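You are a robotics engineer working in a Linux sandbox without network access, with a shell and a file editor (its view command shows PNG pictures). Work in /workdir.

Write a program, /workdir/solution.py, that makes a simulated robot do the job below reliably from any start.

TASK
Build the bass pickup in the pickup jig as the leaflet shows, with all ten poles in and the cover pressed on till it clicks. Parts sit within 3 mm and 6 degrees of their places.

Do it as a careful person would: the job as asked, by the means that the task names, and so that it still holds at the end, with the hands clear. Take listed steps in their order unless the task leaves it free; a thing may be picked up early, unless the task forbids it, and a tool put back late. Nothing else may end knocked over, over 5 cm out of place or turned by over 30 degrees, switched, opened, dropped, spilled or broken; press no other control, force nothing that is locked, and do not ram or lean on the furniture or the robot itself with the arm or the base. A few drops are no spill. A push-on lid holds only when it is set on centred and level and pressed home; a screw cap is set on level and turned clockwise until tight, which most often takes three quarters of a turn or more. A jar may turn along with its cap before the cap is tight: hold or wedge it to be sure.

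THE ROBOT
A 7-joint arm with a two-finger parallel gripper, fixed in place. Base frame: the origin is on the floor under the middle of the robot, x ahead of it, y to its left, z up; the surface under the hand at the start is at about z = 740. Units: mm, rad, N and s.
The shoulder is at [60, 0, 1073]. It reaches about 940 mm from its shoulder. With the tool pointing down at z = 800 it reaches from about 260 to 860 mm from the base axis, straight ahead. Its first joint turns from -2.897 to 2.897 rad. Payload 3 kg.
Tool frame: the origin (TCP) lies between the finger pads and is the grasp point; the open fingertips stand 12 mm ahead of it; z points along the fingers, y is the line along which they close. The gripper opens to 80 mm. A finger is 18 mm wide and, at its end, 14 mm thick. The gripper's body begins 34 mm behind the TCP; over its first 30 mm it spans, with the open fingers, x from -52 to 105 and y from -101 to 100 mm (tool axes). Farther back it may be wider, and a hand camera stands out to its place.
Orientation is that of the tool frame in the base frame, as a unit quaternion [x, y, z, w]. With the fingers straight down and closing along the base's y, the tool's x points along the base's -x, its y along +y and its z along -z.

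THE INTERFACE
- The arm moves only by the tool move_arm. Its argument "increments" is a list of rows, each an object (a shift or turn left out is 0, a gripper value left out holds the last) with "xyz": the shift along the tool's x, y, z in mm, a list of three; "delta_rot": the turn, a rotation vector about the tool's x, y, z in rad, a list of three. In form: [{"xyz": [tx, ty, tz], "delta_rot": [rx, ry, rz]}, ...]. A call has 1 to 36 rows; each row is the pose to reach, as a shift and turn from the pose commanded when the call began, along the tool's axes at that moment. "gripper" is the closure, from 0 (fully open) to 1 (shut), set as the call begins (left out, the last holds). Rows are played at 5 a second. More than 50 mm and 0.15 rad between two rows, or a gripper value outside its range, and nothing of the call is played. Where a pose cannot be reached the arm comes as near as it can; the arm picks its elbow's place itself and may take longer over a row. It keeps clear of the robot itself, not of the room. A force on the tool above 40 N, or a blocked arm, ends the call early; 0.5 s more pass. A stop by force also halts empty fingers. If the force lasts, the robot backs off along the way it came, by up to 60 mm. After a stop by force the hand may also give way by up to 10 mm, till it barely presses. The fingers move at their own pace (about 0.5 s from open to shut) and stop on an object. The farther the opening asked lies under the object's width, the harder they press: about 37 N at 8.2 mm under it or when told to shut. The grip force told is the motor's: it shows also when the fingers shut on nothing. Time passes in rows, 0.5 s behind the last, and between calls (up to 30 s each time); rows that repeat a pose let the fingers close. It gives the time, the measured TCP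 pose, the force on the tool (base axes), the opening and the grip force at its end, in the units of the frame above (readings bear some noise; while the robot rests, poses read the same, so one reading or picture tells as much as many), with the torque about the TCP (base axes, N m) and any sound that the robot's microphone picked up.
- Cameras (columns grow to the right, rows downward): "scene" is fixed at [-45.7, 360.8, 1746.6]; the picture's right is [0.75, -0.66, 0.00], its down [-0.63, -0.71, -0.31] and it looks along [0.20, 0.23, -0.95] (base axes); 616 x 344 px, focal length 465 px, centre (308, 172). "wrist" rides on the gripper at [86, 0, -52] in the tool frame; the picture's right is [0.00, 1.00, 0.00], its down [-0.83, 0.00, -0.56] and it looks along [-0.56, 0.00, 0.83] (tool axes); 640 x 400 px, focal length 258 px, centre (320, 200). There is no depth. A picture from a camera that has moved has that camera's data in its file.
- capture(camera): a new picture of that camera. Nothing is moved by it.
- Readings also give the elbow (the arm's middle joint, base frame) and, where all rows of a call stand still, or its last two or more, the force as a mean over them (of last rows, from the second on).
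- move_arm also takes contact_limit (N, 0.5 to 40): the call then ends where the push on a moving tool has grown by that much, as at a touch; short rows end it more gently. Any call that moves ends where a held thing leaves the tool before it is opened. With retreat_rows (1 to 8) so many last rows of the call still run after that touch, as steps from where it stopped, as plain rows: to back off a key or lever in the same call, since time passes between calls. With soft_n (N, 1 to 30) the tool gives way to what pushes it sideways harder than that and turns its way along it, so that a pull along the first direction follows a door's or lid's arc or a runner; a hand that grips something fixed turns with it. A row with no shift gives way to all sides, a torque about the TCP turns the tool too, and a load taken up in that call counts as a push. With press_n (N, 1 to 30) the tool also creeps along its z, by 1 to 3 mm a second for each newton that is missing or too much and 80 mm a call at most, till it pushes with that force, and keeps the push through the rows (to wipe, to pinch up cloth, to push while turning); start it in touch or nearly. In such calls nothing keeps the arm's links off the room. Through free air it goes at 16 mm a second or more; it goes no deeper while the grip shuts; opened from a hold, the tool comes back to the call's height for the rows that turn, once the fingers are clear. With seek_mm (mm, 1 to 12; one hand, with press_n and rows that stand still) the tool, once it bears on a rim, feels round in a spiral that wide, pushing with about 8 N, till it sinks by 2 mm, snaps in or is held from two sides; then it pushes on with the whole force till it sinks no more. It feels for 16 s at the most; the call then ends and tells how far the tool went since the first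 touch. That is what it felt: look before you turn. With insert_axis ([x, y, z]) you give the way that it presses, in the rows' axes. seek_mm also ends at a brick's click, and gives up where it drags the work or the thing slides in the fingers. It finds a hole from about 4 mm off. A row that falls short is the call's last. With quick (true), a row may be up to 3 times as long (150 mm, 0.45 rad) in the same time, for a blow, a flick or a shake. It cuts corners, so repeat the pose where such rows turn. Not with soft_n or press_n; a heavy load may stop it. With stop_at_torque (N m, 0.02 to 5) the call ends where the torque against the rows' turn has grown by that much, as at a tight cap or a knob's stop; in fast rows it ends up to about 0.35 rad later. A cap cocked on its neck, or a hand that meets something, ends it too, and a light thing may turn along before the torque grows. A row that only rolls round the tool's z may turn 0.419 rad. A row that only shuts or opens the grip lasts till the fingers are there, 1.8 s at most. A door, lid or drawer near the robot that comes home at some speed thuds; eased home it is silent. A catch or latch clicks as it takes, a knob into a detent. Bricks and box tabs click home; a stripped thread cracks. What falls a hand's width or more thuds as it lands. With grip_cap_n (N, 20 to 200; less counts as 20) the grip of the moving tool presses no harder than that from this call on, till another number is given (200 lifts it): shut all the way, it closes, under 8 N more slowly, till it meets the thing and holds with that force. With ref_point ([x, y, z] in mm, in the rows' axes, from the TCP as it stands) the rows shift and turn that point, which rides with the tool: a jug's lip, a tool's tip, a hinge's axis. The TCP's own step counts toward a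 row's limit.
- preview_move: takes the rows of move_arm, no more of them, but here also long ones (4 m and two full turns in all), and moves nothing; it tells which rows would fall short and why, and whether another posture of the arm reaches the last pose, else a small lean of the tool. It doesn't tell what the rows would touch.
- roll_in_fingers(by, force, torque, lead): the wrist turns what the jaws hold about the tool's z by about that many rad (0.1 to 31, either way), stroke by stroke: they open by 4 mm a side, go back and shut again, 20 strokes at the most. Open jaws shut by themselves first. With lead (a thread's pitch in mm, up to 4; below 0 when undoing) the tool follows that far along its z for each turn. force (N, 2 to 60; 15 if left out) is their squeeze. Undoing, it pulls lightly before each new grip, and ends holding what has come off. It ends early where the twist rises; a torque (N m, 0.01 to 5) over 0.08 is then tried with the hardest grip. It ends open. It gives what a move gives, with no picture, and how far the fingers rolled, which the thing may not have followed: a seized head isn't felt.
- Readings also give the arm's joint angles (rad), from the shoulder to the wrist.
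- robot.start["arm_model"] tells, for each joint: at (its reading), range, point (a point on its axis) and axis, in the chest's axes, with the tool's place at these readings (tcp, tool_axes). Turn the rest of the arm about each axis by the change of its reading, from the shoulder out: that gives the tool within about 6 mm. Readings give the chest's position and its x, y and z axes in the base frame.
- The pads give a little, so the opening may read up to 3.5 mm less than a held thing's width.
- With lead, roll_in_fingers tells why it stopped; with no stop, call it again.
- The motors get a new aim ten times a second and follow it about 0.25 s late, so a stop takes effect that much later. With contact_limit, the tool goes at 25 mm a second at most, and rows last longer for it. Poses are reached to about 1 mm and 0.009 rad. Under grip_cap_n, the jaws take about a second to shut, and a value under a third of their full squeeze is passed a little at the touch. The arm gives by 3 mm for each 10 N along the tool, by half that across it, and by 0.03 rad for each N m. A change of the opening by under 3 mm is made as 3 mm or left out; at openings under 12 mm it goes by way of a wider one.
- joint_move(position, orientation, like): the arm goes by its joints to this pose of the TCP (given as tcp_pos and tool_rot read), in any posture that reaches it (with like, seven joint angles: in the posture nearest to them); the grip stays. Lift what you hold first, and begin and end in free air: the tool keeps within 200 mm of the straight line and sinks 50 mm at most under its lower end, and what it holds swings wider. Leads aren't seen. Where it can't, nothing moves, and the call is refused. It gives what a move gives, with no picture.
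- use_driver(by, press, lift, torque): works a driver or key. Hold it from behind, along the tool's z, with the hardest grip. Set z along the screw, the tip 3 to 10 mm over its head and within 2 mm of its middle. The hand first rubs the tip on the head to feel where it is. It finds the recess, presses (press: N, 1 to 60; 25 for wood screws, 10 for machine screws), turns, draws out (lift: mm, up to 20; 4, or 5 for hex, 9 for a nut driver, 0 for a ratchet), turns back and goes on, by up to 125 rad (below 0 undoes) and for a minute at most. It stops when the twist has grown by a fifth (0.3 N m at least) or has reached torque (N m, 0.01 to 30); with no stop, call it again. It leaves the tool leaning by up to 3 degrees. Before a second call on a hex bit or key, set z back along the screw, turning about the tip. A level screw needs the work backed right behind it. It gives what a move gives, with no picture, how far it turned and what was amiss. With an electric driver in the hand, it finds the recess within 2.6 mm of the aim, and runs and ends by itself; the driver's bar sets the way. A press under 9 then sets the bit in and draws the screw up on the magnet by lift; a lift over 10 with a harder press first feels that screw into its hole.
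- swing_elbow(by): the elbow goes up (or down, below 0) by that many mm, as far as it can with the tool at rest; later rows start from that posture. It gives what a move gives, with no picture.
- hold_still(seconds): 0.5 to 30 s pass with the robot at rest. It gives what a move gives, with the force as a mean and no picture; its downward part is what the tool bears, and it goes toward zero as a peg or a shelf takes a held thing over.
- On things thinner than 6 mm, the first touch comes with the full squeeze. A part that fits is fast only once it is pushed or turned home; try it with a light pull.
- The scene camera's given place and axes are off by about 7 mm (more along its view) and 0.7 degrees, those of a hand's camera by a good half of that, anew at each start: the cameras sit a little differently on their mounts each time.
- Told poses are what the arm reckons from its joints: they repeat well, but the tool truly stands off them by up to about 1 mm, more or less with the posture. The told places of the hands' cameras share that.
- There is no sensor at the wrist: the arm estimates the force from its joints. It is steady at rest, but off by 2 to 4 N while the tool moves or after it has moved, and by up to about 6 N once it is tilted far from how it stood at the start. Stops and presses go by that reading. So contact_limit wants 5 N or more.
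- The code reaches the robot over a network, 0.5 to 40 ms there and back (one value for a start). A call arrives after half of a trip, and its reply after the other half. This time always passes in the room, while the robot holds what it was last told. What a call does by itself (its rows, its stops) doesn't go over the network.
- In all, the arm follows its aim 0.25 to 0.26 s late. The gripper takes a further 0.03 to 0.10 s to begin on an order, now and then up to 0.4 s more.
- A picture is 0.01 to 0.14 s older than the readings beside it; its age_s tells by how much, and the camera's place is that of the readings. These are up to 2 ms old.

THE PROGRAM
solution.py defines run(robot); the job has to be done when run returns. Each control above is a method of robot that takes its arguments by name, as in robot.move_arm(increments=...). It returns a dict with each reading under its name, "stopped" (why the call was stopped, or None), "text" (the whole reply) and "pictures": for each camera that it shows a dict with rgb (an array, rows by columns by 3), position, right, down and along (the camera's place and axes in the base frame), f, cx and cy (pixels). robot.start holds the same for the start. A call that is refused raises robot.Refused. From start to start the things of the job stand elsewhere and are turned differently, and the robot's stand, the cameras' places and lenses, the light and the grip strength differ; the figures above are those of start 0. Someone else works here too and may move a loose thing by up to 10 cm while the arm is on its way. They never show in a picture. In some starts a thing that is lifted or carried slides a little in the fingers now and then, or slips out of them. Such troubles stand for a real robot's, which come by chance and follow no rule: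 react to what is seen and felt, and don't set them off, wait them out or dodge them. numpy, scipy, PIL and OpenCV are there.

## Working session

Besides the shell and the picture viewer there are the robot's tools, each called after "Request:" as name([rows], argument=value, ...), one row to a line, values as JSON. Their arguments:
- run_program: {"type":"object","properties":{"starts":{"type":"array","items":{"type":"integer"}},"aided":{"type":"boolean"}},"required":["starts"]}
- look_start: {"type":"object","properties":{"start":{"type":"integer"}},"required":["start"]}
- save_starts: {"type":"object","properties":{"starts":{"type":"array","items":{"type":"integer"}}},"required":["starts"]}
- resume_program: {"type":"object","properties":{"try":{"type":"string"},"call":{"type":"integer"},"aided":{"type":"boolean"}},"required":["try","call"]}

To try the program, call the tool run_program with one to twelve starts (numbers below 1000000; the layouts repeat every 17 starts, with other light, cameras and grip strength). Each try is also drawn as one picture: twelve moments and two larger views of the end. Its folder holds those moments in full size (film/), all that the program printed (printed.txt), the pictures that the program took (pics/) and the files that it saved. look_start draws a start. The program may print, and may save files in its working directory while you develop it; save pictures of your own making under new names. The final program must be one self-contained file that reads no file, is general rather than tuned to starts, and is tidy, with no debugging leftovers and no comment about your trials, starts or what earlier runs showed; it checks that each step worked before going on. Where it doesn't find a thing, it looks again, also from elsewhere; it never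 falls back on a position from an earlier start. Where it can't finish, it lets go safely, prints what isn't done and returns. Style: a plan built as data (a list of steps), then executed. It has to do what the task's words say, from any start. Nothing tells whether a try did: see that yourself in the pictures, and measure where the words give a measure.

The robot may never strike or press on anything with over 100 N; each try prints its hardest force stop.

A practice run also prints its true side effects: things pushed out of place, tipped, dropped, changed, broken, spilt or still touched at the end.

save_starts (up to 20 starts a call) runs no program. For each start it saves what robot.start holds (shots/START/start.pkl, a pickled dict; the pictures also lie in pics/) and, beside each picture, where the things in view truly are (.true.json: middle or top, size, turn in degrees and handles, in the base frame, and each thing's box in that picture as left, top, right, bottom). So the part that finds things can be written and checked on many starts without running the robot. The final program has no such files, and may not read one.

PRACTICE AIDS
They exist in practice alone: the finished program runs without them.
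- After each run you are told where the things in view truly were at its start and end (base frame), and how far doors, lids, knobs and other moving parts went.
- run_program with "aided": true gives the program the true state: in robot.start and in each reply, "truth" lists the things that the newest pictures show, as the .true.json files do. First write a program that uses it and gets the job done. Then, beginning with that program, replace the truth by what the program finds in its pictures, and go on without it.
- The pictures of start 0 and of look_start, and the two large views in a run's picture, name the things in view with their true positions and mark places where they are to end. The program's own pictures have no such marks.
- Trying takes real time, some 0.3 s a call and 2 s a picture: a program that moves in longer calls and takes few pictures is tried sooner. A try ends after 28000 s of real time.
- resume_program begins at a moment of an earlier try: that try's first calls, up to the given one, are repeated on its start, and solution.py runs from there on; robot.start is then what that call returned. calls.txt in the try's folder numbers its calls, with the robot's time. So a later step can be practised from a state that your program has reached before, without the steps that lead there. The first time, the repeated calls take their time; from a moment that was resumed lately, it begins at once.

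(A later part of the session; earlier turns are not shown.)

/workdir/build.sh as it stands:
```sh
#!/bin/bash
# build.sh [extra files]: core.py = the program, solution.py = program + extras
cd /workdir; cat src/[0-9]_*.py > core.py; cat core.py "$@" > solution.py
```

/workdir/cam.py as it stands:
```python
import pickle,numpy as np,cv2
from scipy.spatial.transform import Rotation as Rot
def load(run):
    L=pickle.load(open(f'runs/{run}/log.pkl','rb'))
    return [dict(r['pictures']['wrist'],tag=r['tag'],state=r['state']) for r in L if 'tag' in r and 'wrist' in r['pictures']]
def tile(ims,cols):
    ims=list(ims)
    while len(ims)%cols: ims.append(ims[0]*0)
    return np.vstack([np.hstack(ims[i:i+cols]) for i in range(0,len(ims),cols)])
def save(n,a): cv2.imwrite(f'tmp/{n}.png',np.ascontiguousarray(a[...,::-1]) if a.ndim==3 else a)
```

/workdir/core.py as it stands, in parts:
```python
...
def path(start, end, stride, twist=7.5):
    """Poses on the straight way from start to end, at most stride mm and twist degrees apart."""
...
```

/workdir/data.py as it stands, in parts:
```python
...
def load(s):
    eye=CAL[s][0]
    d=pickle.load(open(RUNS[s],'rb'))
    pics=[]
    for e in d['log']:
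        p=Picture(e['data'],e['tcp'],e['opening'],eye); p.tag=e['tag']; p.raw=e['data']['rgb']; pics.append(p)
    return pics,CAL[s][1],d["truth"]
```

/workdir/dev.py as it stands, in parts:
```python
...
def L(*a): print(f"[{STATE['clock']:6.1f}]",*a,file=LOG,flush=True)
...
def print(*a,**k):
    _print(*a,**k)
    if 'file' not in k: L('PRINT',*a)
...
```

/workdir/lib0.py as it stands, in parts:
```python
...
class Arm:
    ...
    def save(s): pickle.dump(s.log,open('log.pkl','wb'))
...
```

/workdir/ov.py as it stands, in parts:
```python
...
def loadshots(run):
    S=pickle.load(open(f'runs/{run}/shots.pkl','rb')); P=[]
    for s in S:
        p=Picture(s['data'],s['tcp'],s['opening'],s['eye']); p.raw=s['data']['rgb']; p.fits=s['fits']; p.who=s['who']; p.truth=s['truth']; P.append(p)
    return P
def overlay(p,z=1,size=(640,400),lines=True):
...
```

Request:
run_program(starts=[3,1], aided=true)

```text
start 3: the program crashed; ended at 70 s after 37 calls; force stops 0; side effects: bp base is still touched; picture: runs/013_start3/film.png
truly, at the start (base frame, mm): green baseplate middle [751.0, 71.0, 758.0], turned -84.0 degrees; wound bass coil middle [691.0, 232.0, 747.0], turned 93.0 degrees; wound bass coil middle [494.0, 89.0, 747.0], turned -165.0 degrees; pole piece middle [655.0, -349.0, 750.0], turned -29.0 degrees; pole piece middle [795.0, -247.0, 750.0], turned 40.0 degrees; pole piece middle [724.0, -132.0, 750.0], turned 22.0 degrees; pole piece middle [511.0, -242.0, 750.0], turned 107.0 degrees; pole piece middle [529.0, -310.0, 750.0], turned 91.0 degrees; pole piece middle [474.0, -185.0, 750.0], turned -28.0 degrees; pole piece middle [471.0, -130.0, 750.0], turned -121.0 degrees; pole piece middle [733.0, -234.0, 750.0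], turned 97.0 degrees; pole piece middle [483.0, -273.0, 750.0], turned -92.0 degrees; pole piece middle [673.0, 36.0, 750.0], turned 39.0 degrees; black bass cover middle [431.0, -20.0, 749.0], turned 38.0 degrees; drilled pole block middle [630.0, -230.0, 749.0], turned -90.0 degrees; baseplate rest middle [751.0, 71.0, 747.0], turned -84.0 degrees
truly, at the end (base frame, mm): green baseplate middle [604.0, -49.0, 791.0], turned -90.0 degrees; wound bass coil middle [494.0, 89.0, 747.0], turned -165.0 degrees; pole piece middle [655.0, -349.0, 750.0], turned -29.0 degrees; pole piece middle [795.0, -247.0, 750.0], turned 40.0 degrees; pole piece middle [724.0, -132.0, 750.0], turned 22.0 degrees; pole piece middle [511.0, -242.0, 750.0], turned 107.0 degrees; pole piece middle [529.0, -310.0, 750.0], turned 91.0 degrees; pole piece middle [474.0, -185.0, 750.0], turned -28.0 degrees; pole piece middle [471.0, -130.0, 750.0], turned -121.0 degrees; pole piece middle [733.0, -234.0, 750.0], turned 97.0 degrees; pole piece middle [483.0, -273.0, 750.0], turned -92.0 degrees; pole piece middle [673.0, 36.0, 750.0], turned 39.0 degrees; black bass cover middle [431.0, -20.0, 749.0], turned 38.0 degrees; drilled pole block middle [630.0, -230.0, 749.0], turned -90.0 degrees; baseplate rest middle [751.0, 71.0, 747.0], turned -84.0 degrees; bass pickup leaflet middle [923.0, -37.0, 873.0], turned -88.0 degrees
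Traceback (most recent call last):
  File "solution.py", line 1361, in run
    try: _run(robot)
         ~~~~^^^^^^^
  File "solution.py", line 1291, in run
    if not carry_out(job, step):
           ~~~~~~~~~^^^^^^^^^^^
  File "solution.py", line 1353, in carry_out
    L('STEP',step.what); STATE['job']=job; return _carry(job,step)
                                                  ~~~~~~^^^^^^^^^^
  File "solution.py", line 1281, in carry_out
    step.action(job, *step.arguments)
    ~~~~~~~~~~~^^^^^^^^^^^^^^^^^^^^^^
  File "solution.py", line 1151, in fit_part
    tool, drop = self.line_up(seat)
                 ~~~~~~~~~~~~^^^^^^
  File "solution.py", line 1310, in g
    r=f(self,*a,**k); after(self,r,*a,**k); return r
  File "solution.py", line 1133, in line_up
    self.follow_slide(picture)
    ~~~~~~~~~~~~~~~~~^^^^^^^^^
  File "solution.py", line 1310, in g
    r=f(self,*a,**k); after(self,r,*a,**k); return r
                      ~~~~~^^^^^^^^^^^^^^^
  File "solution.py", line 1348, in _fs
    ms=[np.array(x['middle'],float) for x in tr if 'middle' in x]; m=min(ms,key=lambda q:np.linalg.norm(q-now)); t=f'truth-est (tool) {p.tool[:3,:3].T@(m-now)}'
                                                                     ~~~^^^^^^^^^^^^^^^^^^^^^^^^^^^^^^^^^^^^^^^
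ValueError: min() iterable argument is empty

start 1: the program crashed; ended at 72 s after 37 calls; force stops 0; side effects: bp base is still touched; picture: runs/013_start1/film.png
truly, at the start (base frame, mm): green baseplate middle [563.0, 538.0, 758.0], turned -55.0 degrees; wound bass coil middle [378.0, 365.0, 747.0], turned 147.0 degrees; wound bass coil middle [387.0, 532.0, 747.0], turned -102.0 degrees; pole piece middle [484.0, 570.0, 750.0], turned 63.0 degrees; pole piece middle [477.0, 308.0, 750.0], turned 46.0 degrees; pole piece middle [616.0, 190.0, 750.0], turned 148.0 degrees; pole piece middle [563.0, 194.0, 750.0], turned 94.0 degrees; pole piece middle [752.0, 410.0, 750.0], turned -162.0 degrees; pole piece middle [713.0, 488.0, 750.0], turned 35.0 degrees; pole piece middle [499.0, 281.0, 750.0], turned -54.0 degrees; black bass cover middle [644.0, 417.0, 749.0], turned -60.0 degrees
truly, at the end (base frame, mm): green baseplate middle [535.0, 392.0, 790.0], turned -45.0 degrees; wound bass coil middle [378.0, 365.0, 747.0], turned 147.0 degrees; wound bass coil middle [387.0, 532.0, 747.0], turned -102.0 degrees; pole piece middle [484.0, 570.0, 750.0], turned 63.0 degrees; pole piece middle [477.0, 308.0, 750.0], turned 46.0 degrees; pole piece middle [499.0, 281.0, 750.0], turned -54.0 degrees; black bass cover middle [644.0, 417.0, 749.0], turned -60.0 degrees; baseplate rest middle [563.0, 538.0, 747.0], turned -55.0 degrees; drilled pole block middle [679.0, 283.0, 749.0], turned -45.0 degrees; bass pickup leaflet middle [756.0, 614.0, 873.0], turned -45.0 degrees; control pot middle [791.0, 165.0, 757.0], turned -80.0 degrees; control pot middle [790.0, 73.0, 757.0], turned -25.0 degrees; control pot middle [882.0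, 168.0, 757.0], turned 15.0 degrees
Traceback (most recent call last):
  File "solution.py", line 1361, in run
    try: _run(robot)
         ~~~~^^^^^^^
  File "solution.py", line 1291, in run
    if not carry_out(job, step):
           ~~~~~~~~~^^^^^^^^^^^
  File "solution.py", line 1353, in carry_out
    L('STEP',step.what); STATE['job']=job; return _carry(job,step)
                                                  ~~~~~~^^^^^^^^^^
  File "solution.py", line 1281, in carry_out
    step.action(job, *step.arguments)
    ~~~~~~~~~~~^^^^^^^^^^^^^^^^^^^^^^
  File "solution.py", line 1151, in fit_part
    tool, drop = self.line_up(seat)
                 ~~~~~~~~~~~~^^^^^^
  File "solution.py", line 1310, in g
    r=f(self,*a,**k); after(self,r,*a,**k); return r
  File "solution.py", line 1133, in line_up
    self.follow_slide(picture)
    ~~~~~~~~~~~~~~~~~^^^^^^^^^
  File "solution.py", line 1310, in g
    r=f(self,*a,**k); after(self,r,*a,**k); return r
                      ~~~~~^^^^^^^^^^^^^^^
  File "solution.py", line 1348, in _fs
    ms=[np.array(x['middle'],float) for x in tr if 'middle' in x]; m=min(ms,key=lambda q:np.linalg.norm(q-now)); t=f'truth-est (tool) {p.tool[:3,:3].T@(m-now)}'
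                                                                     ~~~^^^^^^^^^^^^^^^^^^^^^^^^^^^^^^^^^^^^^^^
ValueError: min() iterable argument is empty
```

```bash
cd /workdir && python3 - <<'E'
import pickle
S=pickle.load(open('runs/013_start3/shots.pkl','rb'))
print(S[-1]['truth'][0])
p='dev.py'; s=open(p).read()
s=s.replace("x['middle'],float) for x in tr if 'middle' in x","x['centre'],float) for x in tr if 'centre' in x")
s=s.replace("        r=f(self,*a,**k); after(self,r,*a,**k); return r","""        r=f(self,*a,**k)
        try: after(self,r,*a,**k)
        except Exception as e: L('logger',name,repr(e))
        return r""")
open(p,'w').write(s)
E
./build.sh dev.py
```

```text
{'name': 'green baseplate', 'centre': [604.0, -49.0, 791.0], 'size': [104.0, 50.0, 8.0], 'yaw': -90.0, 'tilt': 0, 'foot_top_z': [787.0, 795.0]}
```

Request:
run_program(starts=[3,1], aided=true)

```text
start 3: the program ran to its end; ended at 833 s after 503 calls; force stops 0; side effects: none; picture: runs/014_start3/film.png
truly, at the start (base frame, mm): green baseplate middle [751.0, 71.0, 758.0], turned -84.0 degrees; wound bass coil middle [691.0, 232.0, 747.0], turned 93.0 degrees; wound bass coil middle [494.0, 89.0, 747.0], turned -165.0 degrees; pole piece middle [655.0, -349.0, 750.0], turned -29.0 degrees; pole piece middle [795.0, -247.0, 750.0], turned 40.0 degrees; pole piece middle [724.0, -132.0, 750.0], turned 22.0 degrees; pole piece middle [511.0, -242.0, 750.0], turned 107.0 degrees; pole piece middle [529.0, -310.0, 750.0], turned 91.0 degrees; pole piece middle [474.0, -185.0, 750.0], turned -28.0 degrees; pole piece middle [471.0, -130.0, 750.0], turned -121.0 degrees; pole piece middle [733.0, -234.0, 750.0], turned 97.0 degrees; pole piece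 middle [483.0, -273.0, 750.0], turned -92.0 degrees; pole piece middle [673.0, 36.0, 750.0], turned 39.0 degrees; black bass cover middle [431.0, -20.0, 749.0], turned 38.0 degrees; drilled pole block middle [630.0, -230.0, 749.0], turned -90.0 degrees; baseplate rest middle [751.0, 71.0, 747.0], turned -84.0 degrees
truly, at the end (base frame, mm): green baseplate middle [606.0, -49.0, 760.0], turned -90.0 degrees; wound bass coil middle [617.0, -49.0, 766.0], turned 90.0 degrees; wound bass coil middle [594.0, -49.0, 766.0], turned -90.0 degrees; pole piece middle [594.0, -84.0, 769.0], turned -29.0 degrees; pole piece middle [594.0, -66.0, 769.0], turned -8.0 degrees; pole piece middle [617.0, -32.0, 769.0], turned 111.0 degrees; pole piece middle [617.0, -84.0, 769.0], turned 107.0 degrees; pole piece middle [594.0, -49.0, 769.0], turned 172.0 degrees; pole piece middle [618.0, -66.0, 769.0], turned -33.0 degrees; pole piece middle [617.0, -49.0, 769.0], turned -121.0 degrees; pole piece middle [594.0, -14.0, 769.0], turned 98.0 degrees; pole piece middle [594.0, -31.0, 769.0], turned -41.0 degrees; pole piece middle [618.0, -14.0, 769.0], turned 41.0 degrees; black bass cover middle [431.0, -20.0, 749.0], turned 38.0 degrees; baseplate rest middle [751.0, 71.0, 747.0], turned -84.0 degrees; drilled pole block middle [630.0, -230.0, 749.0], turned -90.0 degrees
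set coil 1 on its pins: the part slipped out of the fingers
check the poles: no loose pole is to be seen
check the poles: no loose pole is to be seen
check the poles: the pole is not where it was
check the poles: the pole is not where it was
check the poles: the pole is not where it was
check the poles: found no way to take the pole
check the poles: the pole is not where it was
check the poles: found no way to take the pole
Not done: check the poles; set the cover on; press the cover till it clicks; check the cover and clear the hand

start 1: the program ran to its end; ended at 1324 s after 819 calls; force stops 0; side effects: none; picture: runs/014_start1/film.png
truly, at the start (base frame, mm): green baseplate middle [563.0, 538.0, 758.0], turned -55.0 degrees; wound bass coil middle [378.0, 365.0, 747.0], turned 147.0 degrees; wound bass coil middle [387.0, 532.0, 747.0], turned -102.0 degrees; pole piece middle [484.0, 570.0, 750.0], turned 63.0 degrees; pole piece middle [477.0, 308.0, 750.0], turned 46.0 degrees; pole piece middle [616.0, 190.0, 750.0], turned 148.0 degrees; pole piece middle [563.0, 194.0, 750.0], turned 94.0 degrees; pole piece middle [752.0, 410.0, 750.0], turned -162.0 degrees; pole piece middle [713.0, 488.0, 750.0], turned 35.0 degrees; pole piece middle [499.0, 281.0, 750.0], turned -54.0 degrees; black bass cover middle [644.0, 417.0, 749.0], turned -60.0 degrees
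truly, at the end (base frame, mm): green baseplate middle [534.0, 392.0, 760.0], turned -45.0 degrees; wound bass coil middle [542.0, 401.0, 766.0], turned 135.0 degrees; wound bass coil middle [525.0, 384.0, 766.0], turned -45.0 degrees; pole piece middle [542.0, 401.0, 769.0], turned 18.0 degrees; pole piece middle [525.0, 384.0, 769.0], turned 142.0 degrees; pole piece middle [517.0, 426.0, 769.0], turned 51.0 degrees; pole piece middle [513.0, 396.0, 769.0], turned 57.0 degrees; pole piece middle [567.0, 377.0, 769.0], turned -178.0 degrees; pole piece middle [554.0, 389.0, 769.0], turned 50.0 degrees; pole piece middle [500.0, 409.0, 769.0], turned -19.0 degrees; pole piece middle [713.0, 488.0, 750.0], turned 35.0 degrees; pole piece middle [529.0, 413.0, 769.0], turned -60.0 degrees; black bass cover middle [644.0, 417.0, 749.0], turned -61.0 degrees; drilled pole block middle [680.0, 286.0, 749.0], turned -45.0 degrees; baseplate rest middle [563.0, 538.0, 747.0], turned -55.0 degrees; bass pickup leaflet middle [756.0, 614.0, 873.0], turned -45.0 degrees
lay the baseplate in the jig: the part slipped out of the fingers
lay the baseplate in the jig: something is in the fingers' way at the baseplate
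lay the baseplate in the jig: something is in the fingers' way at the baseplate
lay the baseplate in the jig: the fingers closed to 38.0 mm instead of 50
lay the baseplate in the jig: something is in the fingers' way at the baseplate
put in pole 5: something is in the fingers' way at the pole
put in pole 6: something is in the fingers' way at the pole
put in pole 6: something is in the fingers' way at the pole
put in pole 6: something is in the fingers' way at the pole
put in pole 6: something is in the fingers' way at the pole
put in pole 9: found no way to take the pole
put in pole 9: found no way to take the pole
put in pole 9: found no way to take the pole
put in pole 9: found no way to take the pole
put in pole 9: found no way to take the pole
put in pole 9: found no way to take the pole
put in pole 9: found no way to take the pole
put in pole 9: found no way to take the pole
Not done: put in pole 9; put in pole 10; check the poles; set the cover on; press the cover till it clicks; check the cover and clear the hand
```

```bash
cd /workdir && grep -v "choose fit\|lined up" runs/014_start3/log.txt | cut -c1-190 | sed -n 1,75p
```

```text
[   0.0] STEP find the jig
[   4.7]    find_jig pic0 share 0.99 d(tool) [ 1.49 -1.26 -1.35] rot [0.4 0.8 1.6] at [603.5 -54.8 741.7]
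[   4.7] STEP calibrate the wrist camera
[  27.1] STEP find the parts
[  47.8] STEP lay the baseplate in the jig
[  47.8]   choose take the baseplate: cost 2.3 [749.9  70.5 763. ] yaw-84 p0.0 r3.0 open 64 makeshift False swing 0 strain 0.0
[  60.5]    look_again pic13 share 0.99 d(tool) [-0.69  0.28  0.54] rot [ 0.1 -0.3  0.1] at [750.9  69.9 753.3]
[  64.2]    lower -> short 0.2 miss(tool) [ 0.22  0.36 -0.14] at [750.6  70.1 762.6] yaw-84 p0.1 r3.0 Fz 0.8
[  66.6]    grip: [750.7  69.9 762.7] yaw-84 p0.1 r3.0 w48.5 F[-0.2  0.8  0.8]  []
[  66.6]    sight_in_hand pic14 share 0.99 d(tool) [ 0.21 -0.13 -0.14] rot [-0.2 -0.3  0.2] at [751.2  70.2 753.4]
[  70.9]    sight_in_hand pic15 share 1.00 d(tool) [-0.   -0.02 -0.05] rot [ 0.2 -0.  -0. ] at [604.7 -50.6 785.8]
[  70.9]    follow_slide grip [0.01 0.16 9.43] truth-est (tool) [ 0.77  0.29 -2.89]
[  74.0]    lower: [604.3 -50.5 770.3] yaw-90 p-0.1 r2.8 w48.5 F[-0.3  0.2  0.3] stopped in row 11: the force on the tool changed by as much  []
[  74.0]    lower -> short 1.6 miss(tool) [ 0.09  0.34 -1.62] at [604.3 -50.5 770.3] yaw-90 p-0.1 r2.8 Fz 0.3
[  81.6]    confirm_part pic16 share 0.99 d(tool) [ 0.83 -0.16 -1.74] rot [-1.2  0.4  0.1] at [604.3 -50.7 757.1]
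[  81.6]    confirm_part pic16 share 0.82 d(tool) [ 0.   -0.71  0.  ] rot [0.  0.  0.1] at [604.7 -51.3 755.3]
[  81.6] STEP set coil 1 on its pins
[  81.6]   choose take the coil: cost 0.0 [493.5  88.2 757.3] yaw16 p0.0 r0.0 open 36 makeshift False swing 0 strain 0.0
[  85.3]    look_again pic17 share 0.92 d(tool) [-0.1  -0.01  0.16] rot [ 0.3 -0.3  0. ] at [493.6  88.2 739.8]
[  89.0]    lower -> short 0.2 miss(tool) [-0.51 -0.18 -0.15] at [494.1  88.2 757.3] yaw16 p0.0 r0.1 Fz 0.0
[  91.2]    grip: [494.2  88.2 757.3] yaw16 p0.0 r0.1 w21.2 F[0.2 0.2 1. ]  []
[  91.2]    sight_in_hand pic18 share 0.81 d(tool) [0.12 0.14 0.  ] rot [ 0.3 -0.1 -0.1] at [493.5  88.2 739.8]
[  94.4]    go: [546.6  27.1 792.4] yaw48 p-0.3 r-0.0 w0.0 F[-1.   1.2  0.7] stopped in row 7: the held thing left the tool; the commande []
[  94.4] PRINT set coil 1 on its pins: the part slipped out of the fingers
[ 101.0]    confirm_part pic19 share 0.56 d(tool) [-1.39  0.48  8.14] rot [ 2.4 -1.4  1. ] at [603.9 -50.8 750.5]
[ 101.0]    confirm_part pic19 share 0.03 d(tool) [ 0.24 -0.07  1.47] rot [ 0.1  0.5 -1.2] at [615.3 -51.3 756.9]
[ 101.0]    confirm_part pic19 share 0.27 d(tool) [2.43 2.17 0.93] rot [ 0.8 -0.1 -0.1] at [590.9 -49.2 758. ]
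[ 118.1]   survey [('pole ', 630, -230, 739), ('coil', 528, 46, 740), ('coil', 690, 231, 740), ('cover', 431, -20, 740), ('pole', 673, 35, 749), ('pole', 474, -186, 749), ('pole', 732, -234,
[ 118.1]   choose take the coil: cost 0.5 [690.4 231.  757.2] yaw93 p0.0 r0.0 open 36 makeshift False swing 0 strain 0.0
[ 130.2]    look_again pic26 share 1.00 d(tool) [ 0.23 -0.13  0.3 ] rot [-0.1  0.3 -0.1] at [690.5 230.8 739.5]
[ 134.0]    lower -> short 0.8 miss(tool) [-0.4  -0.51 -0.75] at [691.  231.2 757.6] yaw93 p0.0 r0.2 Fz -0.1
[ 136.3]    grip: [691.  231.1 757.7] yaw93 p0.0 r0.2 w21.2 F[-1.5 -0.3 -0.8]  []
[ 136.3]    sight_in_hand pic27 share 0.85 d(tool) [ 0.56  0.12 -0.45] rot [-0.  -0.  -0.1] at [690.9 230.3 740. ]
[ 141.4]    sight_in_hand pic28 share 0.74 d(tool) [ 0.36  0.   -0.24] rot [ 0.1 -0.2  0. ] at [616.3 -52.4 788.5]
[ 141.4]    sight_in_hand pic28 share 0.74 d(tool) [ 0.43  0.01 -0.28] rot [0.1 6.8 0. ] at [616.3 -52.5 788.6]
[ 141.4]    sight_in_hand pic28 share 0.74 d(tool) [ 0.29  0.   -0.19] rot [ 0.1 -7.2  0. ] at [616.3 -52.3 788.5]
[ 141.4]    sight_in_hand pic28 share 0.74 d(tool) [ 0.23 -0.02 -3.16] rot [ 0.2 -0.1  0. ] at [616.3 -52.3 788.5]
[ 141.4]    sight_in_hand pic28 share 0.74 d(tool) [ 0.32 -0.   -3.21] rot [0.1 6.8 0. ] at [616.3 -52.3 788.5]
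[ 141.4]    sight_in_hand pic28 share 0.32 d(tool) [ 4.83 -0.1  -4.36] rot [ 0.  -1.7  0. ] at [616.4 -56.9 789.6]
[ 141.4]    follow_slide grip [ 0.3  -0.   18.15] truth-est (tool) [-0.48 -0.61 -0.65]
[ 144.6]    lower: [616.7 -50.7 776.3] yaw90 p0.2 r-0.0 w21.2 F[-1.2  1.   2.2] stopped in row 12: the force on the tool changed by as much  []
[ 144.6]    lower -> short 1.9 miss(tool) [-0.26 -0.76 -1.89] at [616.7 -50.7 776.3] yaw90 p0.2 r-0.0 Fz 2.2
[ 152.8]    feel_in: [614.8 -49.  776.5] yaw90 p-0.2 r-0.7 w21.2 F[2. 0. 3.] stopped in row 2: it sank and bears again, or is held from t ['the tool went since the first touch: [-2.2, 1.8, 0
[ 160.4]    confirm_part pic29 share 1.00 d(tool) [ 1.04  1.61 -0.49] rot [ 0.9 -0.3 -0.1] at [615.1 -49.6 759. ]
[ 160.4]    confirm_part pic29 share 1.00 d(tool) [0.88 1.67 0.24] rot [0. 0. 0.] at [615.  -49.6 758.3]
[ 160.4] STEP set coil 2 on its pins
[ 160.4]   choose take the coil: cost 1.9 [522.1  38.2 763.6] yaw55 p0.0 r0.0 open 29 makeshift False swing 0 strain 0.0
[ 165.3]    look_again pic30 share 0.97 d(tool) [-0.31 -0.12  0.73] rot [ 0.1 -0.3 -0.1] at [528.2  46.6 739.3]
[ 169.0]    lower -> short 0.6 miss(tool) [ 0.51 -0.51 -0.58] at [522.5  37.7 763.4] yaw55 p0.3 r-0.0 Fz 3.1
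[ 171.0]    grip: [522.5  37.7 763.4] yaw55 p0.3 r-0.0 w21.0 F[1.3 1.7 3. ]  []
[ 171.0]    sight_in_hand pic31 share 0.84 d(tool) [ 1.11  0.17 -1.08] rot [0.2 0.3 0.3] at [527.8  45.5 740.4]
[ 174.9]    sight_in_hand pic32 share 0.71 d(tool) [ 0.58  0.09 -0.37] rot [0.2 0.2 0.1] at [592.6 -51.6 789.6]
[ 174.9]    sight_in_hand pic32 share 0.71 d(tool) [ 0.47  0.09 -0.31] rot [0.2 7.2 0.1] at [592.6 -51.5 789.5]
[ 174.9]    sight_in_hand pic32 share 0.71 d(tool) [ 0.68  0.1  -0.44] rot [ 0.2 -6.7  0.1] at [592.6 -51.7 789.6]
[ 174.9]    sight_in_hand pic32 share 0.71 d(tool) [ 0.34  0.08 -3.23] rot [0.2 0.1 0.1] at [592.6 -51.4 789.4]
[ 174.9]    sight_in_hand pic32 share 0.34 d(tool) [ 3.36 -0.04 -3.12] rot [0.1 2.7 0.3] at [592.8 -54.4 789.3]
[ 174.9]    sight_in_hand pic32 share 0.71 d(tool) [ 0.45  0.08 -3.3 ] rot [ 0.2 -6.8  0.1] at [592.6 -51.5 789.5]
[ 174.9]    follow_slide grip [-10.4    0.    24.13] truth-est (tool) [ 0.06 -0.13 -0.39]
[ 177.7]    lower -> short 1.7 miss(tool) [-0.07 -0.64 -1.72] at [593.2 -60.  786.1] yaw90 p-0.2 r0.0 Fz 3.5
[ 183.4]    feel_in: [591.9 -61.6 785.6] yaw90 p0.2 r-0.8 w21.0 F[0.4 1.5 1.2] stopped in row 2: it sank and bears again, or is held from t ['the tool went since the first touch: [-1.4, -1.6
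[ 190.9]    confirm_part pic33 share 1.00 d(tool) [-0.96 -1.12 -0.93] rot [-1.7  0.1 -0.4] at [593.7 -50.8 758.9]
[ 190.9]    confirm_part pic33 share 0.99 d(tool) [-1.64 -1.16 -0.45] rot [ 0.   0.  -0.4] at [594.2 -50.8 758.3]
[ 190.9] STEP put in pole 1
[ 190.9]   choose take the pole: cost 0.0 [672.6  35.5 764.1] yaw0 p0.0 r0.0 open 20 makeshift False swing 0 strain 0.0
[ 194.7]    look_again pic34 share 0.95 d(tool) [-0.7  -0.34 -0.  ] rot [0. 0. 0.] at [672.8  35.6 749.3]
[ 194.7]   choose take the pole: cost 0.0 [672.8  35.6 764.1] yaw0 p0.0 r0.0 open 20 makeshift False swing 0 strain 0.0
[ 196.5]    look_again pic35 share 1.00 d(tool) [-0.62 -0.37 -0.  ] rot [0. 0. 0.] at [672.9  35.3 749.3]
[ 200.2]    lower -> short -0.3 miss(tool) [ 0.52 -0.38  0.25] at [672.4  34.9 763.8] yaw0 p-0.0 r0.1 Fz 1.3
[ 202.3]    grip: [672.4  34.9 763.9] yaw0 p-0.0 r0.1 w8.2 F[-0.6  0.6  1.4]  []
[ 202.3]    sight_in_hand pic36 share 0.68 d(tool) [ 0.01  0.04 -0.26] rot [-0. -0. -0.] at [672.9  35.  749.5]
[ 202.3]    sight_in_hand pic36 share 0.27 d(tool) [ 0.   0.  -0.1] rot [0. 0. 0.] at [672.9  34.9 747.4]
[ 202.3]    sight_in_hand pic36 share 0.48 d(tool) [0.05 0.04 1.3 ] rot [ 0.1  0.1 -0. ] at [672.9  35.  744. ]
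[ 202.3]    sight_in_hand pic36 share 0.45 d(tool) [ 0.01  0.04 -0.59] rot [0.1 0.1 0. ] at [672.9  35.  743.8]
[ 206.1]    sight_in_hand pic37 share 0.89 d(tool) [-0.    0.04  0.27] rot [ 0.  -0.2 -0. ] at [616.7 -15.8 797.5]
[ 206.1]    follow_slide grip [-0.52  0.   14.65] truth-est (tool) [-0.28  0.87 -0.45]
```

```bash
cd /workdir && sed -n '/STEP put in pole 1$/,$p' runs/014_start3/log.txt | grep "STEP\|feel_in\|follow_slide\|look_at_holes\|lower ->\|poles\|pole_excess" | grep -v "short -\?0\.[0-9] .*76[34]" | sed 's/miss(tool)//; s/d(tool)//; s/stopped in row 2//; s/  */ /g' | cut -c1-200 | head -70
```

```text
[ 190.9] STEP put in pole 1
[ 206.1] follow_slide grip [-0.52 0. 14.65] truth-est (tool) [-0.28 0.87 -0.45]
[ 206.1] look_at_holes pic37 share 0.95 [-0.93 -0.59 -0. ] rot [0. 0. 0.2] at [617.7 -51.5 758.3]
[ 209.4] lower -> short 0.2 [-0.14 -0.3 -0.2 ] at [617.3 -16.8 786.6] yaw0 p-0.0 r0.1 Fz 1.6
[ 212.3] pole_excess pic38 share 0.80 [ 0.01 -0. 0.34] rot [0. 0. 0.] at [617.7 -16.5 767.9]
[ 212.3] STEP put in pole 2
[ 228.3] follow_slide grip [-0.08 0. 15.24] truth-est (tool) [-0.96 -0.03 -0.65]
[ 228.3] look_at_holes pic42 share 0.96 [-0.18 0.52 0. ] rot [ 0. 0. -0.] at [617.1 -51.3 758.3]
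[ 231.6] lower -> short -0.1 [-0.69 -0.25 0.1 ] at [617.4 -33.2 786.4] yaw90 p-0.2 r0.1 Fz 0.9
[ 234.5] pole_excess pic43 share 1.00 [-0.01 0.03 -0.28] rot [ 0. 0. -0.] at [617.1 -33.8 768.5]
[ 234.5] STEP put in pole 3
[ 249.3] follow_slide grip [ 0.44 0. 14.55] truth-est (tool) [-1.46 -0.89 -0.65]
[ 249.3] look_at_holes pic47 share 0.90 [-0.4 0.24 -0. ] rot [0. 0. 0.] at [616.9 -50.9 758.3]
[ 252.7] lower -> short 0.5 [-0.28 0.09 -0.5 ] at [616.8 -50.2 786.8] yaw90 p-0.1 r-0.1 Fz 1.3
[ 255.3] pole_excess pic48 share 0.95 [-0.01 -0.03 -0.6 ] rot [0. 0. 0.] at [616.9 -50.9 768.9]
[ 255.3] STEP put in pole 4
[ 270.4] follow_slide grip [ 0.24 0. 14.25] truth-est (tool) [-1.07 -0.17 -0.55]
[ 270.4] look_at_holes pic52 share 0.95 [-0.66 0.05 -0. ] rot [0. 0. 0.] at [616.8 -50.3 758.3]
[ 273.6] lower -> short -0.2 [-0.33 -0.57 0.2 ] at [617.4 -67.2 786.3] yaw90 p-0.2 r-0.1 Fz 1.7
[ 276.4] pole_excess pic53 share 0.80 [-0. -0.04 -0.39] rot [0. 0. 0.] at [616.9 -67.8 768.6]
[ 276.4] STEP put in pole 5
[ 291.7] follow_slide grip [-0.35 0. 15.15] truth-est (tool) [-0.97 0.3 -0.35]
[ 291.7] look_at_holes pic57 share 0.77 [-0.43 -0.19 -0. ] rot [0. 0. 0.1] at [617. -49.8 758.3]
[ 295.0] lower -> short 0.0 [-0.59 -0.13 -0. ] at [617.2 -84.6 786.4] yaw90 p-0.2 r0.0 Fz 2.2
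[ 297.9] pole_excess pic58 share 0.95 [-0.01 0.01 -0.98] rot [0. 0. 0.] at [617.1 -84.8 769.2]
[ 297.9] STEP put in pole 6
[ 315.6] follow_slide grip [ 0.1 0. 14.25] truth-est (tool) [ 0.37 0.91 -0.35]
[ 315.6] look_at_holes pic62 share 0.77 [-0.05 -0.62 0. ] rot [0. 0. 0.1] at [594.6 -50.5 758.3]
[ 318.9] lower -> short -0.1 [0.61 0.28 0.1 ] at [594. -15.2 786.4] yaw0 p-0.1 r-0.1 Fz 0.1
[ 321.8] pole_excess pic63 share 0.90 [0.01 0.02 0.95] rot [ 0. 0. -0.] at [594.5 -15.5 767.3]
[ 321.8] STEP put in pole 7
[ 337.9] follow_slide grip [-0.09 0. 14.55] truth-est (tool) [-1.43 0.29 -0.34]
[ 337.9] look_at_holes pic67 share 0.94 [ 0.35 0.66 -0. ] rot [0. 0. 0.7] at [593.9 -50.3 758.3]
[ 341.3] lower -> short 0.1 [ 0.16 0.34 -0.1 ] at [593.2 -32.8 786.4] yaw51 p0.2 r0.2 Fz 2.3
[ 344.1] pole_excess pic68 share 0.90 [-0.01 0.06 -0.27] rot [ 0. 0. -0.] at [593.6 -32.8 768.5]
[ 344.1] STEP put in pole 8
[ 360.8] follow_slide grip [ 0.65 -0. 14.65] truth-est (tool) [ 0.08 -0.44 -0.55]
[ 360.8] look_at_holes pic72 share 0.97 [-0.63 0.19 -0. ] rot [ 0. 0. -0.3] at [593.3 -50. 758.3]
[ 364.2] lower -> short -0.2 [-0.12 -0.08 0.2 ] at [592.9 -49.3 786.2] yaw129 p-0.0 r0.0 Fz 1.5
[ 366.8] pole_excess pic73 share 1.00 [-0.01 -0. -0.32] rot [ 0. 0. -0.] at [593.3 -49.9 768.6]
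[ 366.8] STEP put in pole 9
[ 385.5] follow_slide grip [ 0.27 0. 15.05] truth-est (tool) [ 0.78 0.14 -1.15]
[ 385.5] look_at_holes pic77 share 0.94 [ 0.37 0.28 -0. ] rot [ 0. 0. -0.4] at [593.3 -49.5 758.3]
[ 388.7] lower -> short -0.2 [-0.12 0.16 0.2 ] at [593.7 -67.2 786.1] yaw-54 p0.1 r0.1 Fz 2.3
[ 391.3] pole_excess pic78 share 1.00 [-0. -0.02 -0.02] rot [0. 0. 0.] at [593.3 -67. 768.3]
[ 391.3] STEP put in pole 10
[ 408.1] follow_slide grip [ 0.25 0. 14.85] truth-est (tool) [ 0.28 0.42 -0.55]
[ 408.1] look_at_holes pic82 share 0.88 [ 0.22 -0.19 0. ] rot [0. 0. 0.] at [593. -49.4 758.3]
[ 411.5] lower -> short 0.2 [-0.06 0.3 -0.2 ] at [593.5 -84.5 786.3] yaw-54 p-0.1 r-0.1 Fz 1.0
[ 414.3] pole_excess pic83 share 0.95 [-0. 0.01 -0.16] rot [0. 0. 0.] at [593.1 -84.4 768.4]
[ 414.3] STEP check the poles
[ 418.5] poles xxxxx....x 
[ 418.5] PRINT check the poles: no loose pole is to be seen
[ 421.4] poles xxxxx.xx.x 
[ 445.6] poles xxxxxxx... 
[ 445.6] PRINT check the poles: no loose pole is to be seen
[ 448.4] poles xxxxxxx.x. 
[ 500.7] poles xxxxxxx.xx 
[ 507.8] PRINT check the poles: the pole is not where it was
[ 515.2] poles xxxxx..... 
[ 567.5] poles xxxxxx.... 
[ 574.5] PRINT check the poles: the pole is not where it was
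[ 582.3] poles xxxxx.xx.x 
[ 636.3] poles xxxxxx.... 
[ 643.5] PRINT check the poles: the pole is not where it was
[ 651.4] poles xxxxxxx..x 
[ 704.3] poles xxxxx.x..x 
[ 704.3] PRINT check the poles: found no way to take the pole
[ 708.6] poles xxxxx.x..x 
[ 762.2] poles xxxxx...x. 
```

```bash
cd /workdir && grep -v "sight_in_hand\|look_at_holes\|pole_excess\|lined up\|choose fit" runs/014_start1/log.txt | sed 's/miss(tool)//; s/d(tool)//; s/makeshift False swing 0//; s/  */ /g' | cut -c1-170 | sed -n '5,52p'
```

```text
[ 49.3] STEP lay the baseplate in the jig
[ 49.3] choose take the baseplate: cost 0.2 [562.1 538.3 764.5] yaw124 p0.0 r0.0 open 64 strain 0.0
[ 61.5] look_again pic13 share 0.99 [-1.4 0.03 -0.24] rot [ 0.1 -0.2 0.1] at [561.3 539.5 754.3]
[ 65.4] lower -> short -0.1 [-0.1 -0.07 0.08] at [561.3 539.6 764.7] yaw124 p-0.1 r-0.2 Fz -0.4
[ 67.5] grip: [561.1 539.8 765.1] yaw124 p-0.1 r0.1 w48.4 F[ 0.2 1.1 -1.3] []
[ 70.8] go: [540.2 436.1 798.8] yaw132 p0.1 r-0.2 w24.6 F[ 1.2 0.9 -1.7] stopped in row 7: the held thing left the tool; the commande []
[ 70.8] PRINT lay the baseplate in the jig: the part slipped out of the fingers
[ 78.3] confirm_part pic15 share 0.46 [-1.94 -0.84 9.61] rot [ 1.8 -1.2 1.3] at [532.7 392.2 749.7]
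[ 78.3] confirm_part pic15 share 0.47 [ 1.07 0.16 -2.76] rot [0.3 0.1 0.1] at [532.2 393.1 758.9]
[ 95.4] survey [('pole ', 678, 284, 740), ('basep', 546, 467, 756), ('coil', 378, 365, 741), ('coil', 387, 532, 740), ('cover', 643, 418, 740), ('pole', 692, 215, 750), (
[ 95.4] choose take the baseplate: cost 11.2 [563.9 449.5 764.6] yaw130 p15.6 r14.9 open 64 makeshift True swing 0 strain 0.0
[ 109.4] look_again pic22 share 0.81 [-1.38 -1.11 0.1 ] rot [-0.2 -0.3 -0.1] at [545.7 469.2 755.8]
[ 113.4] lower: [564.2 451.3 766.1] yaw130 p15.7 r14.5 w64.0 F[-0.7 -2.1 -0.5] stopped in row 16: the force on the tool changed by as much []
[ 113.4] lower -> short 1.6 [-0.3 0.03 -1.66] at [564.2 451.3 766.1] yaw130 p15.7 r14.5 Fz -0.5
[ 113.4] PRINT lay the baseplate in the jig: something is in the fingers' way at the baseplate
[ 120.5] confirm_part pic23 share 0.45 [-1.93 -0.9 9.98] rot [ 2. -1.1 1.3] at [532.6 392.1 749.3]
[ 120.5] confirm_part pic23 share 0.47 [ 1.02 0.11 -2.3 ] rot [ 0.2 0. -0. ] at [532.2 393. 758.5]
[ 161.1] survey [('pole ', 677, 284, 740), ('basep', 545, 468, 756), ('coil', 377, 365, 741), ('coil', 385, 532, 741), ('cover', 643, 419, 740), ('pole', 693, 214, 750), 
[ 161.1] choose take the baseplate: cost 14.6 [571.8 441.2 766.1] yaw-48 p-16.0 r-17.3 open 64 makeshift True swing 0 strain 0.0
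[ 183.5] look_again pic38 share 0.95 [ 0.34 1.06 -1.18] rot [ 3. -0.2 -0.1] at [546.3 468.6 756.5]
[ 187.3] lower -> short 2.1 [ 0.59 -0.47 -2.01] at [573.4 442.6 769.9] yaw-48 p-16.5 r-19.8 Fz 3.5
[ 187.3] PRINT lay the baseplate in the jig: something is in the fingers' way at the baseplate
[ 195.4] confirm_part pic39 share 0.48 [-2.09 -0.75 10.19] rot [ 1.7 -1.4 1.2] at [532.6 392.2 749.1]
[ 195.4] confirm_part pic39 share 0.48 [ 1.08 0.26 -2.35] rot [0.4 0.1 0. ] at [532.1 393.1 758.5]
[ 236.0] survey [('pole ', 677, 284, 740), ('basep', 545, 468, 755), ('coil', 376, 365, 740), ('coil', 385, 532, 740), ('cover', 643, 419, 740), ('pole', 692, 215, 750), 
[ 236.0] choose take the baseplate: cost 15.2 [571.9 441.2 766.1] yaw-48 p-16.0 r-17.3 open 64 makeshift True swing 0 strain 0.0
[ 258.9] look_again pic54 share 0.92 [ 0.37 0.83 -1.19] rot [ 2.9 -0.2 -0.1] at [546.2 468.4 756.3]
[ 262.7] lower -> short 0.7 [ 0.21 -0.16 -0.66] at [572.7 442. 767.7] yaw-48 p-15.9 r-17.2 Fz 2.9
[ 265.1] grip: [573.8 443.3 767.7] yaw-49 p-16.0 r-17.1 w38.0 F[5.6 1.1 1.6] []
[ 265.1] PRINT lay the baseplate in the jig: the fingers closed to 38.0 mm instead of 50
[ 272.7] confirm_part pic55 share 0.52 [-2.06 0.06 7.89] rot [1.2 0.1 0.1] at [532.5 393.2 751.3]
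[ 272.7] confirm_part pic55 share 0.50 [ 0.81 -0. -2.22] rot [ 0.2 0.3 -0. ] at [532.4 393. 758.4]
[ 313.8] survey [('pole ', 677, 284, 740), ('basep', 542, 469, 756), ('coil', 376, 365, 740), ('coil', 385, 532, 741), ('cover', 643, 419, 740), ('pole', 693, 214, 750), 
[ 313.8] choose take the baseplate: cost 12.8 [566.8 440.9 764.5] yaw129 p15.5 r14.7 open 64 makeshift True swing 0 strain 0.0
[ 336.1] look_again pic70 share 0.88 [-0.91 -1.16 0.25] rot [ 0.1 -0.4 -0.1] at [542.3 470.4 755.3]
[ 340.1] lower -> short 1.6 [-0.41 0.23 -1.59] at [567.2 442.3 766.2] yaw129 p15.8 r14.7 Fz 1.3
[ 340.1] PRINT lay the baseplate in the jig: something is in the fingers' way at the baseplate
[ 347.6] confirm_part pic71 share 0.47 [-3.26 -1.15 10.7 ] rot [-0.8 -0.4 -0.1] at [533.6 392.7 748.3]
[ 347.6] confirm_part pic71 share 0.50 [ 0.96 0.16 -2.15] rot [ 0.3 -0.1 -0. ] at [532.2 393. 758.3]
[ 389.1] survey [('pole ', 677, 284, 740), ('basep', 542, 469, 756), ('coil', 386, 532, 740), ('coil', 377, 365, 740), ('cover', 643, 419, 740), ('pole', 497, 282, 750), 
[ 389.1] choose take the baseplate: cost 12.6 [559.6 450.5 764.6] yaw129 p15.5 r14.8 open 64 makeshift True swing 0 strain 0.0
[ 411.2] look_again pic86 share 0.82 [-0.89 -1.09 -0.04] rot [-0. -0.3 -0.1] at [542.4 470.3 755.6]
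[ 415.0] lower -> short 1.0 [ 0.05 -0.38 -1.23] at [560.6 451.9 765.6] yaw129 p15.9 r14.3 Fz 2.6
[ 417.1] grip: [559.8 452. 765.5] yaw129 p15.8 r14.8 w48.1 F[ 0.1 -2.2 2.7] []
[ 418.5] choose put the baseplate down: cost 2.7 [289. 487.4 765.8] yaw159 p15.8 r14.8 open 60 strain 0.0
[ 425.6] lower -> short 0.5 [-0.41 -0.35 -0.48] at [288.9 487.9 764.8] yaw159 p16.0 r14.9 Fz -1.6
[ 428.5] choose take the baseplate: cost 0.6 [264.7 494.4 753.1] yaw158 p0.0 r-0.0 open 64 strain 0.0
[ 430.9] look_again pic87 share 0.99 [1.08 0.46 0.37] rot [-0.1 -0.4 -0.3] at [265.5 493.5 739.6]
```

```bash
cd /workdir && cat > tmp/t1.py <<'E'
import sys; sys.path.insert(0,'.')
from ov import *
np.set_printoptions(precision=2,suppress=True,linewidth=150)
P=loadshots('014_start3'); p=P[84]
for f in p.fits: print(f[0],f[2][:3,3],round(f[3],2))
ims=[overlay(P[84],4,lines=False),overlay(P[83],4,lines=False)]
save('a',tile(ims,2))
E
python3 tmp/t1.py
```

```text
look_at_holes [617.1  -49.47 758.25] 1.0
pole_excess [617.11 -14.5  767.99] 0.75
pole_excess [617.07 -31.96 767.48] 0.74
pole_excess [617.06 -49.48 766.71] 0.74
pole_excess [617.08 -66.99 767.36] 0.68
pole_excess [617.06 -84.48 766.64] 0.68
pole_excess [594.56 -14.5  767.21] 0.38
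pole_excess [594.6  -14.49 770.94] 0.18
pole_excess [594.59 -14.47 774.33] 0.14
pole_excess [594.56 -31.99 767.59] 0.48
pole_excess [594.59 -31.97 771.15] 0.23
pole_excess [594.59 -31.99 774.09] 0.14
pole_excess [594.58 -49.46 767.87] 0.38
pole_excess [594.59 -49.49 771.14] 0.27
pole_excess [594.59 -49.49 774.19] 0.18
pole_excess [594.55 -66.94 766.97] 0.48
pole_excess [594.59 -66.98 771.09] 0.23
pole_excess [594.6  -66.97 774.11] 0.09
pole_excess [594.56 -84.46 767.11] 0.52
pole_excess [617.11 -14.5  767.99] 0.75
pole_excess [617.07 -31.96 767.48] 0.74
pole_excess [617.06 -49.48 766.71] 0.74
pole_excess [617.08 -66.99 767.36] 0.68
pole_excess [617.06 -84.48 766.64] 0.68
```

View /workdir/tmp/a.png

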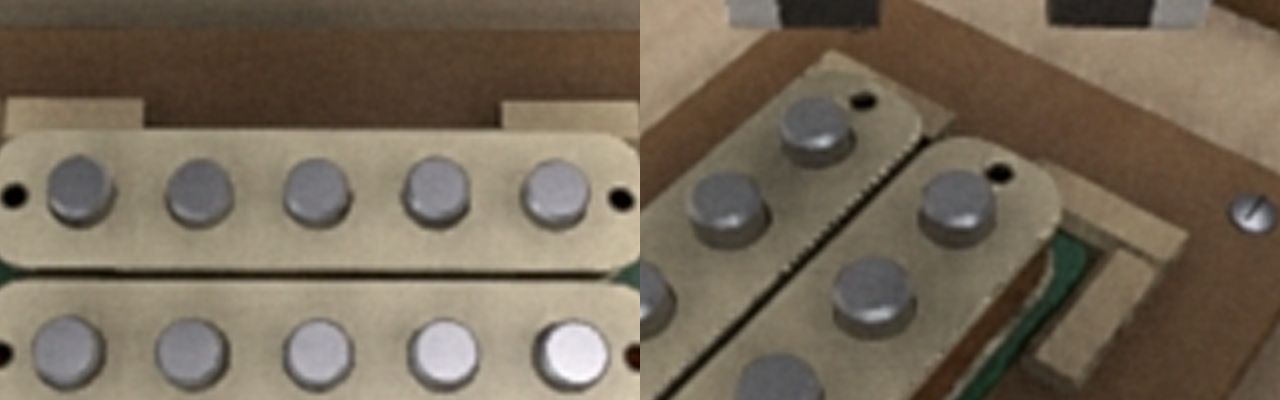

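```bash
cd /workdir && sed -n '/STEP put in pole 5$/,$p' runs/014_start1/log.txt | grep -v "sight_in_hand\|look_at_holes\|pole_excess\|lined up\|choose fit\|confirm_part\|follow\|  lower: " | sed 's/miss(tool)//; s/d(tool)//; s/makeshift False swing 0//; s/  */ /g; s/rot \[0. 0. 0.\]//; s/.*survey.*'"('pole ', [0-9, ]*),"'/ survey/' | cut -c1-210 | head -48; grep "survey" runs/014_start1/log.txt | tail -1
```

```text
[ 607.6] STEP put in pole 5
[ 607.6] choose take the pole: cost 0.2 [614.4 190.3 764.8] yaw66 p0.0 r0.0 open 20 strain 0.0
[ 611.3] look_again pic115 share 0.95 [-0.3 0.21 0. ]  at [614.8 191.2 750. ]
[ 617.9] lower -> short 5.8 [-0.65 -0.9 -5.8 ] at [615.4 192.1 770.6] yaw112 p-0.1 r0.1 Fz 0.3
[ 617.9] PRINT put in pole 5: something is in the fingers' way at the pole
[ 625.0] poles xx.x...... 
 survey ('cover', 643, 418, 740), ('pole', 692, 215, 750), ('pole', 747, 256, 750), ('pole', 577, 155, 750), ('pole', 614, 190, 750), ('pole', 750, 410, 750), ('pole', 712, 488, 750)]
[ 642.1] choose take the pole: cost 0.0 [614.4 190.3 764.8] yaw48 p0.0 r0.0 open 20 strain 0.0
[ 652.5] look_again pic123 share 1.00 [-0.43 0.08 0. ]  at [614.6 191.2 750. ]
[ 659.6] lower -> short -0.4 [ 0.08 -0.1 0.4 ] at [614.7 191.1 764.4] yaw93 p-0.3 r-0.2 Fz -0.1
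[ 661.7] grip: [614.7 191.3 764.6] yaw93 p-0.3 r-0.2 w8.2 F[ 1.1 -0.4 0. ] []
[ 670.5] lower -> short 0.0 [-0.28 -0.22 -0. ] at [565.3 378.6 787.1] yaw128 p-0.1 r-0.0 Fz -1.6
[ 673.5] STEP put in pole 6
[ 673.5] choose take the pole: cost 0.3 [692.4 215.1 764.8] yaw132 p0.0 r0.0 open 20 strain 0.0
[ 676.5] look_again pic127 share 0.95 [-0.57 -0.05 0. ]  at [693.5 214.6 750. ]
[ 683.3] lower -> short 6.0 [ 0.19 -0.02 -6. ] at [693.7 214.6 770.8] yaw177 p0.2 r0.1 Fz -1.8
[ 683.3] PRINT put in pole 6: something is in the fingers' way at the pole
[ 692.0] poles x..xx..... 
 survey ('cover', 643, 418, 740), ('pole', 692, 215, 750), ('pole', 747, 256, 750), ('pole', 577, 155, 750), ('pole', 750, 410, 750), ('pole', 712, 488, 750)]
[ 709.1] choose take the pole: cost 0.6 [692.4 215.1 764.8] yaw-42 p0.0 r0.0 open 20 strain 0.0
[ 719.4] look_again pic135 share 1.00 [-0.49 -0.07 -0. ]  at [693.2 215.2 750. ]
[ 726.3] lower -> short 5.4 [ 0.05 0.36 -5.4 ] at [693.1 215.6 770.2] yaw4 p-0.1 r0.2 Fz -1.9
[ 726.3] PRINT put in pole 6: something is in the fingers' way at the pole
[ 732.7] poles xxxxx..... 
 survey ('cover', 643, 419, 740), ('pole', 693, 214, 750), ('pole', 747, 256, 750), ('pole', 578, 156, 750), ('pole', 751, 411, 750), ('pole', 712, 488, 750)]
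[ 772.8] choose take the pole: cost 0.5 [693.1 214.4 764.8] yaw-48 p0.0 r0.0 open 20 strain 0.0
[ 789.7] look_again pic151 share 0.90 [-0.4 0.15 0. ]  at [692.9 215.2 750. ]
[ 796.5] lower -> short 5.5 [-0.16 0.39 -5.5 ] at [693.1 215.6 770.3] yaw-3 p-0.1 r-0.0 Fz -0.9
[ 796.5] PRINT put in pole 6: something is in the fingers' way at the pole
[ 803.2] poles xxxxx..... 
[ 843.0] go: [553.6 387. 911.3] yaw36 p-14.8 r-0.2 w80.0 F[ 2.2 -1.4 -0.6] ['out of reach, approached as far as the arm can: row 5 (row 5: joint 1 at its end (1 is at the shoulder); short by 18.0 mm and 0.017 r
 survey ('cover', 643, 417, 739), ('pole', 693, 214, 750), ('pole', 747, 256, 750), ('pole', 577, 155, 750), ('pole', 750, 410, 750), ('pole', 891, 71, 750)]
[ 843.0] choose take the pole: cost 0.8 [693.1 214.4 764.8] yaw132 p0.0 r0.0 open 20 strain 0.0
[ 861.3] look_again pic167 share 0.74 [-0.38 0.01 0. ]  at [693.3 214.7 750. ]
[ 868.2] lower -> short 5.1 [ 2.03 -1.9 -5.1 ] at [695.4 216.5 769.9] yaw178 p0.0 r-0.1 Fz 1.5
[ 868.2] PRINT put in pole 6: something is in the fingers' way at the pole
[ 875.9] go: [580.6 380.3 836.4] yaw69 p-11.0 r5.1 w80.0 F[ 0.3 -0.9 -1. ] ['out of reach, approached as far as the arm can: row 19 (row 19: joint 1 at its end (1 is at the shoulder); short by 9.0 mm and 0.087 
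[ 875.9] poles xxxxx..... 
[ 877.7] go: [445.3 421.7 871.1] yaw66 p-12.6 r2.7 w80.0 F[ 0. 1.3 -1.2] ['out of reach, approached as far as the arm can: row 6 (row 6: joint 1 at its end (1 is at the shoulder); short by 12.0 mm and 0.0 rad)'
[ 885.7] go: [739.2 280.3 910.2] yaw57 p-6.1 r0.0 w80.0 F[ 1.7 -1.8 0.4] ['out of reach, approached as far as the arm can: row 8 (row 8: joint 1 at its end (1 is at the shoulder); short by 21.0 mm and 0.035 rad
[ 886.9] go: [737.1 282.5 910.3] yaw57 p-6.1 r-0.1 w80.0 F[ 1.3 -3.3 -1. ] ['out of reach, approached as far as the arm can: row 3 (row 3: joint 1 at its end (1 is at the shoulder); short by 36.0 mm and 0.035 r
[ 888.2] go: [729.1 291.4 909.9] yaw56 p-6.0 r-0.0 w80.0 F[ 1. -0.7 0.5] ['out of reach, approached as far as the arm can: row 3 (row 3: joint 1 at its end (1 is at the shoulder); short by 24.0 mm and 0.017 rad
[ 890.1] go: [627.6 369.4 910.7] yaw55 p-7.9 r0.4 w80.0 F[ 0. -0.1 -1.8] ['out of reach, approached as far as the arm can: row 6 (row 6: joint 1 at its end (1 is at the shoulder); short by 29.0 mm and 0.017 rad
[ 911.3] go: [556.9 383.4 911.6] yaw41 p-14.6 r-0.0 w80.0 F[ 1.4 -1.3 -2.5] ['out of reach, approached as far as the arm can: row 5 (row 5: joint 1 at its end (1 is at the shoulder); short by 24.0 mm and 0.052 
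 survey ('cover', 643, 418, 738), ('pole', 692, 215, 750), ('pole', 746, 256, 750), ('pole', 577, 155, 750), ('pole', 855, 34, 750), ('pole', 750, 410, 750)]
[ 911.3] choose take the pole: cost 0.6 [692.4 215.1 764.8] yaw138 p0.0 r0.0 open 20 strain 0.0
[ 929.6] look_again pic183 share 0.58 [-0.44 0. 0. ]  at [693.5 214.4 750. ]
[ 929.6] choose take the pole: cost 0.2 [693.5 214.4 764.8] yaw132 p0.0 r0.0 open 20 strain 0.0
[1311.8]   survey [('pole ', 678, 287, 739), ('cover', 643, 418, 739), ('pole', 750, 410, 750), ('pole', 891, 71, 750)]
```

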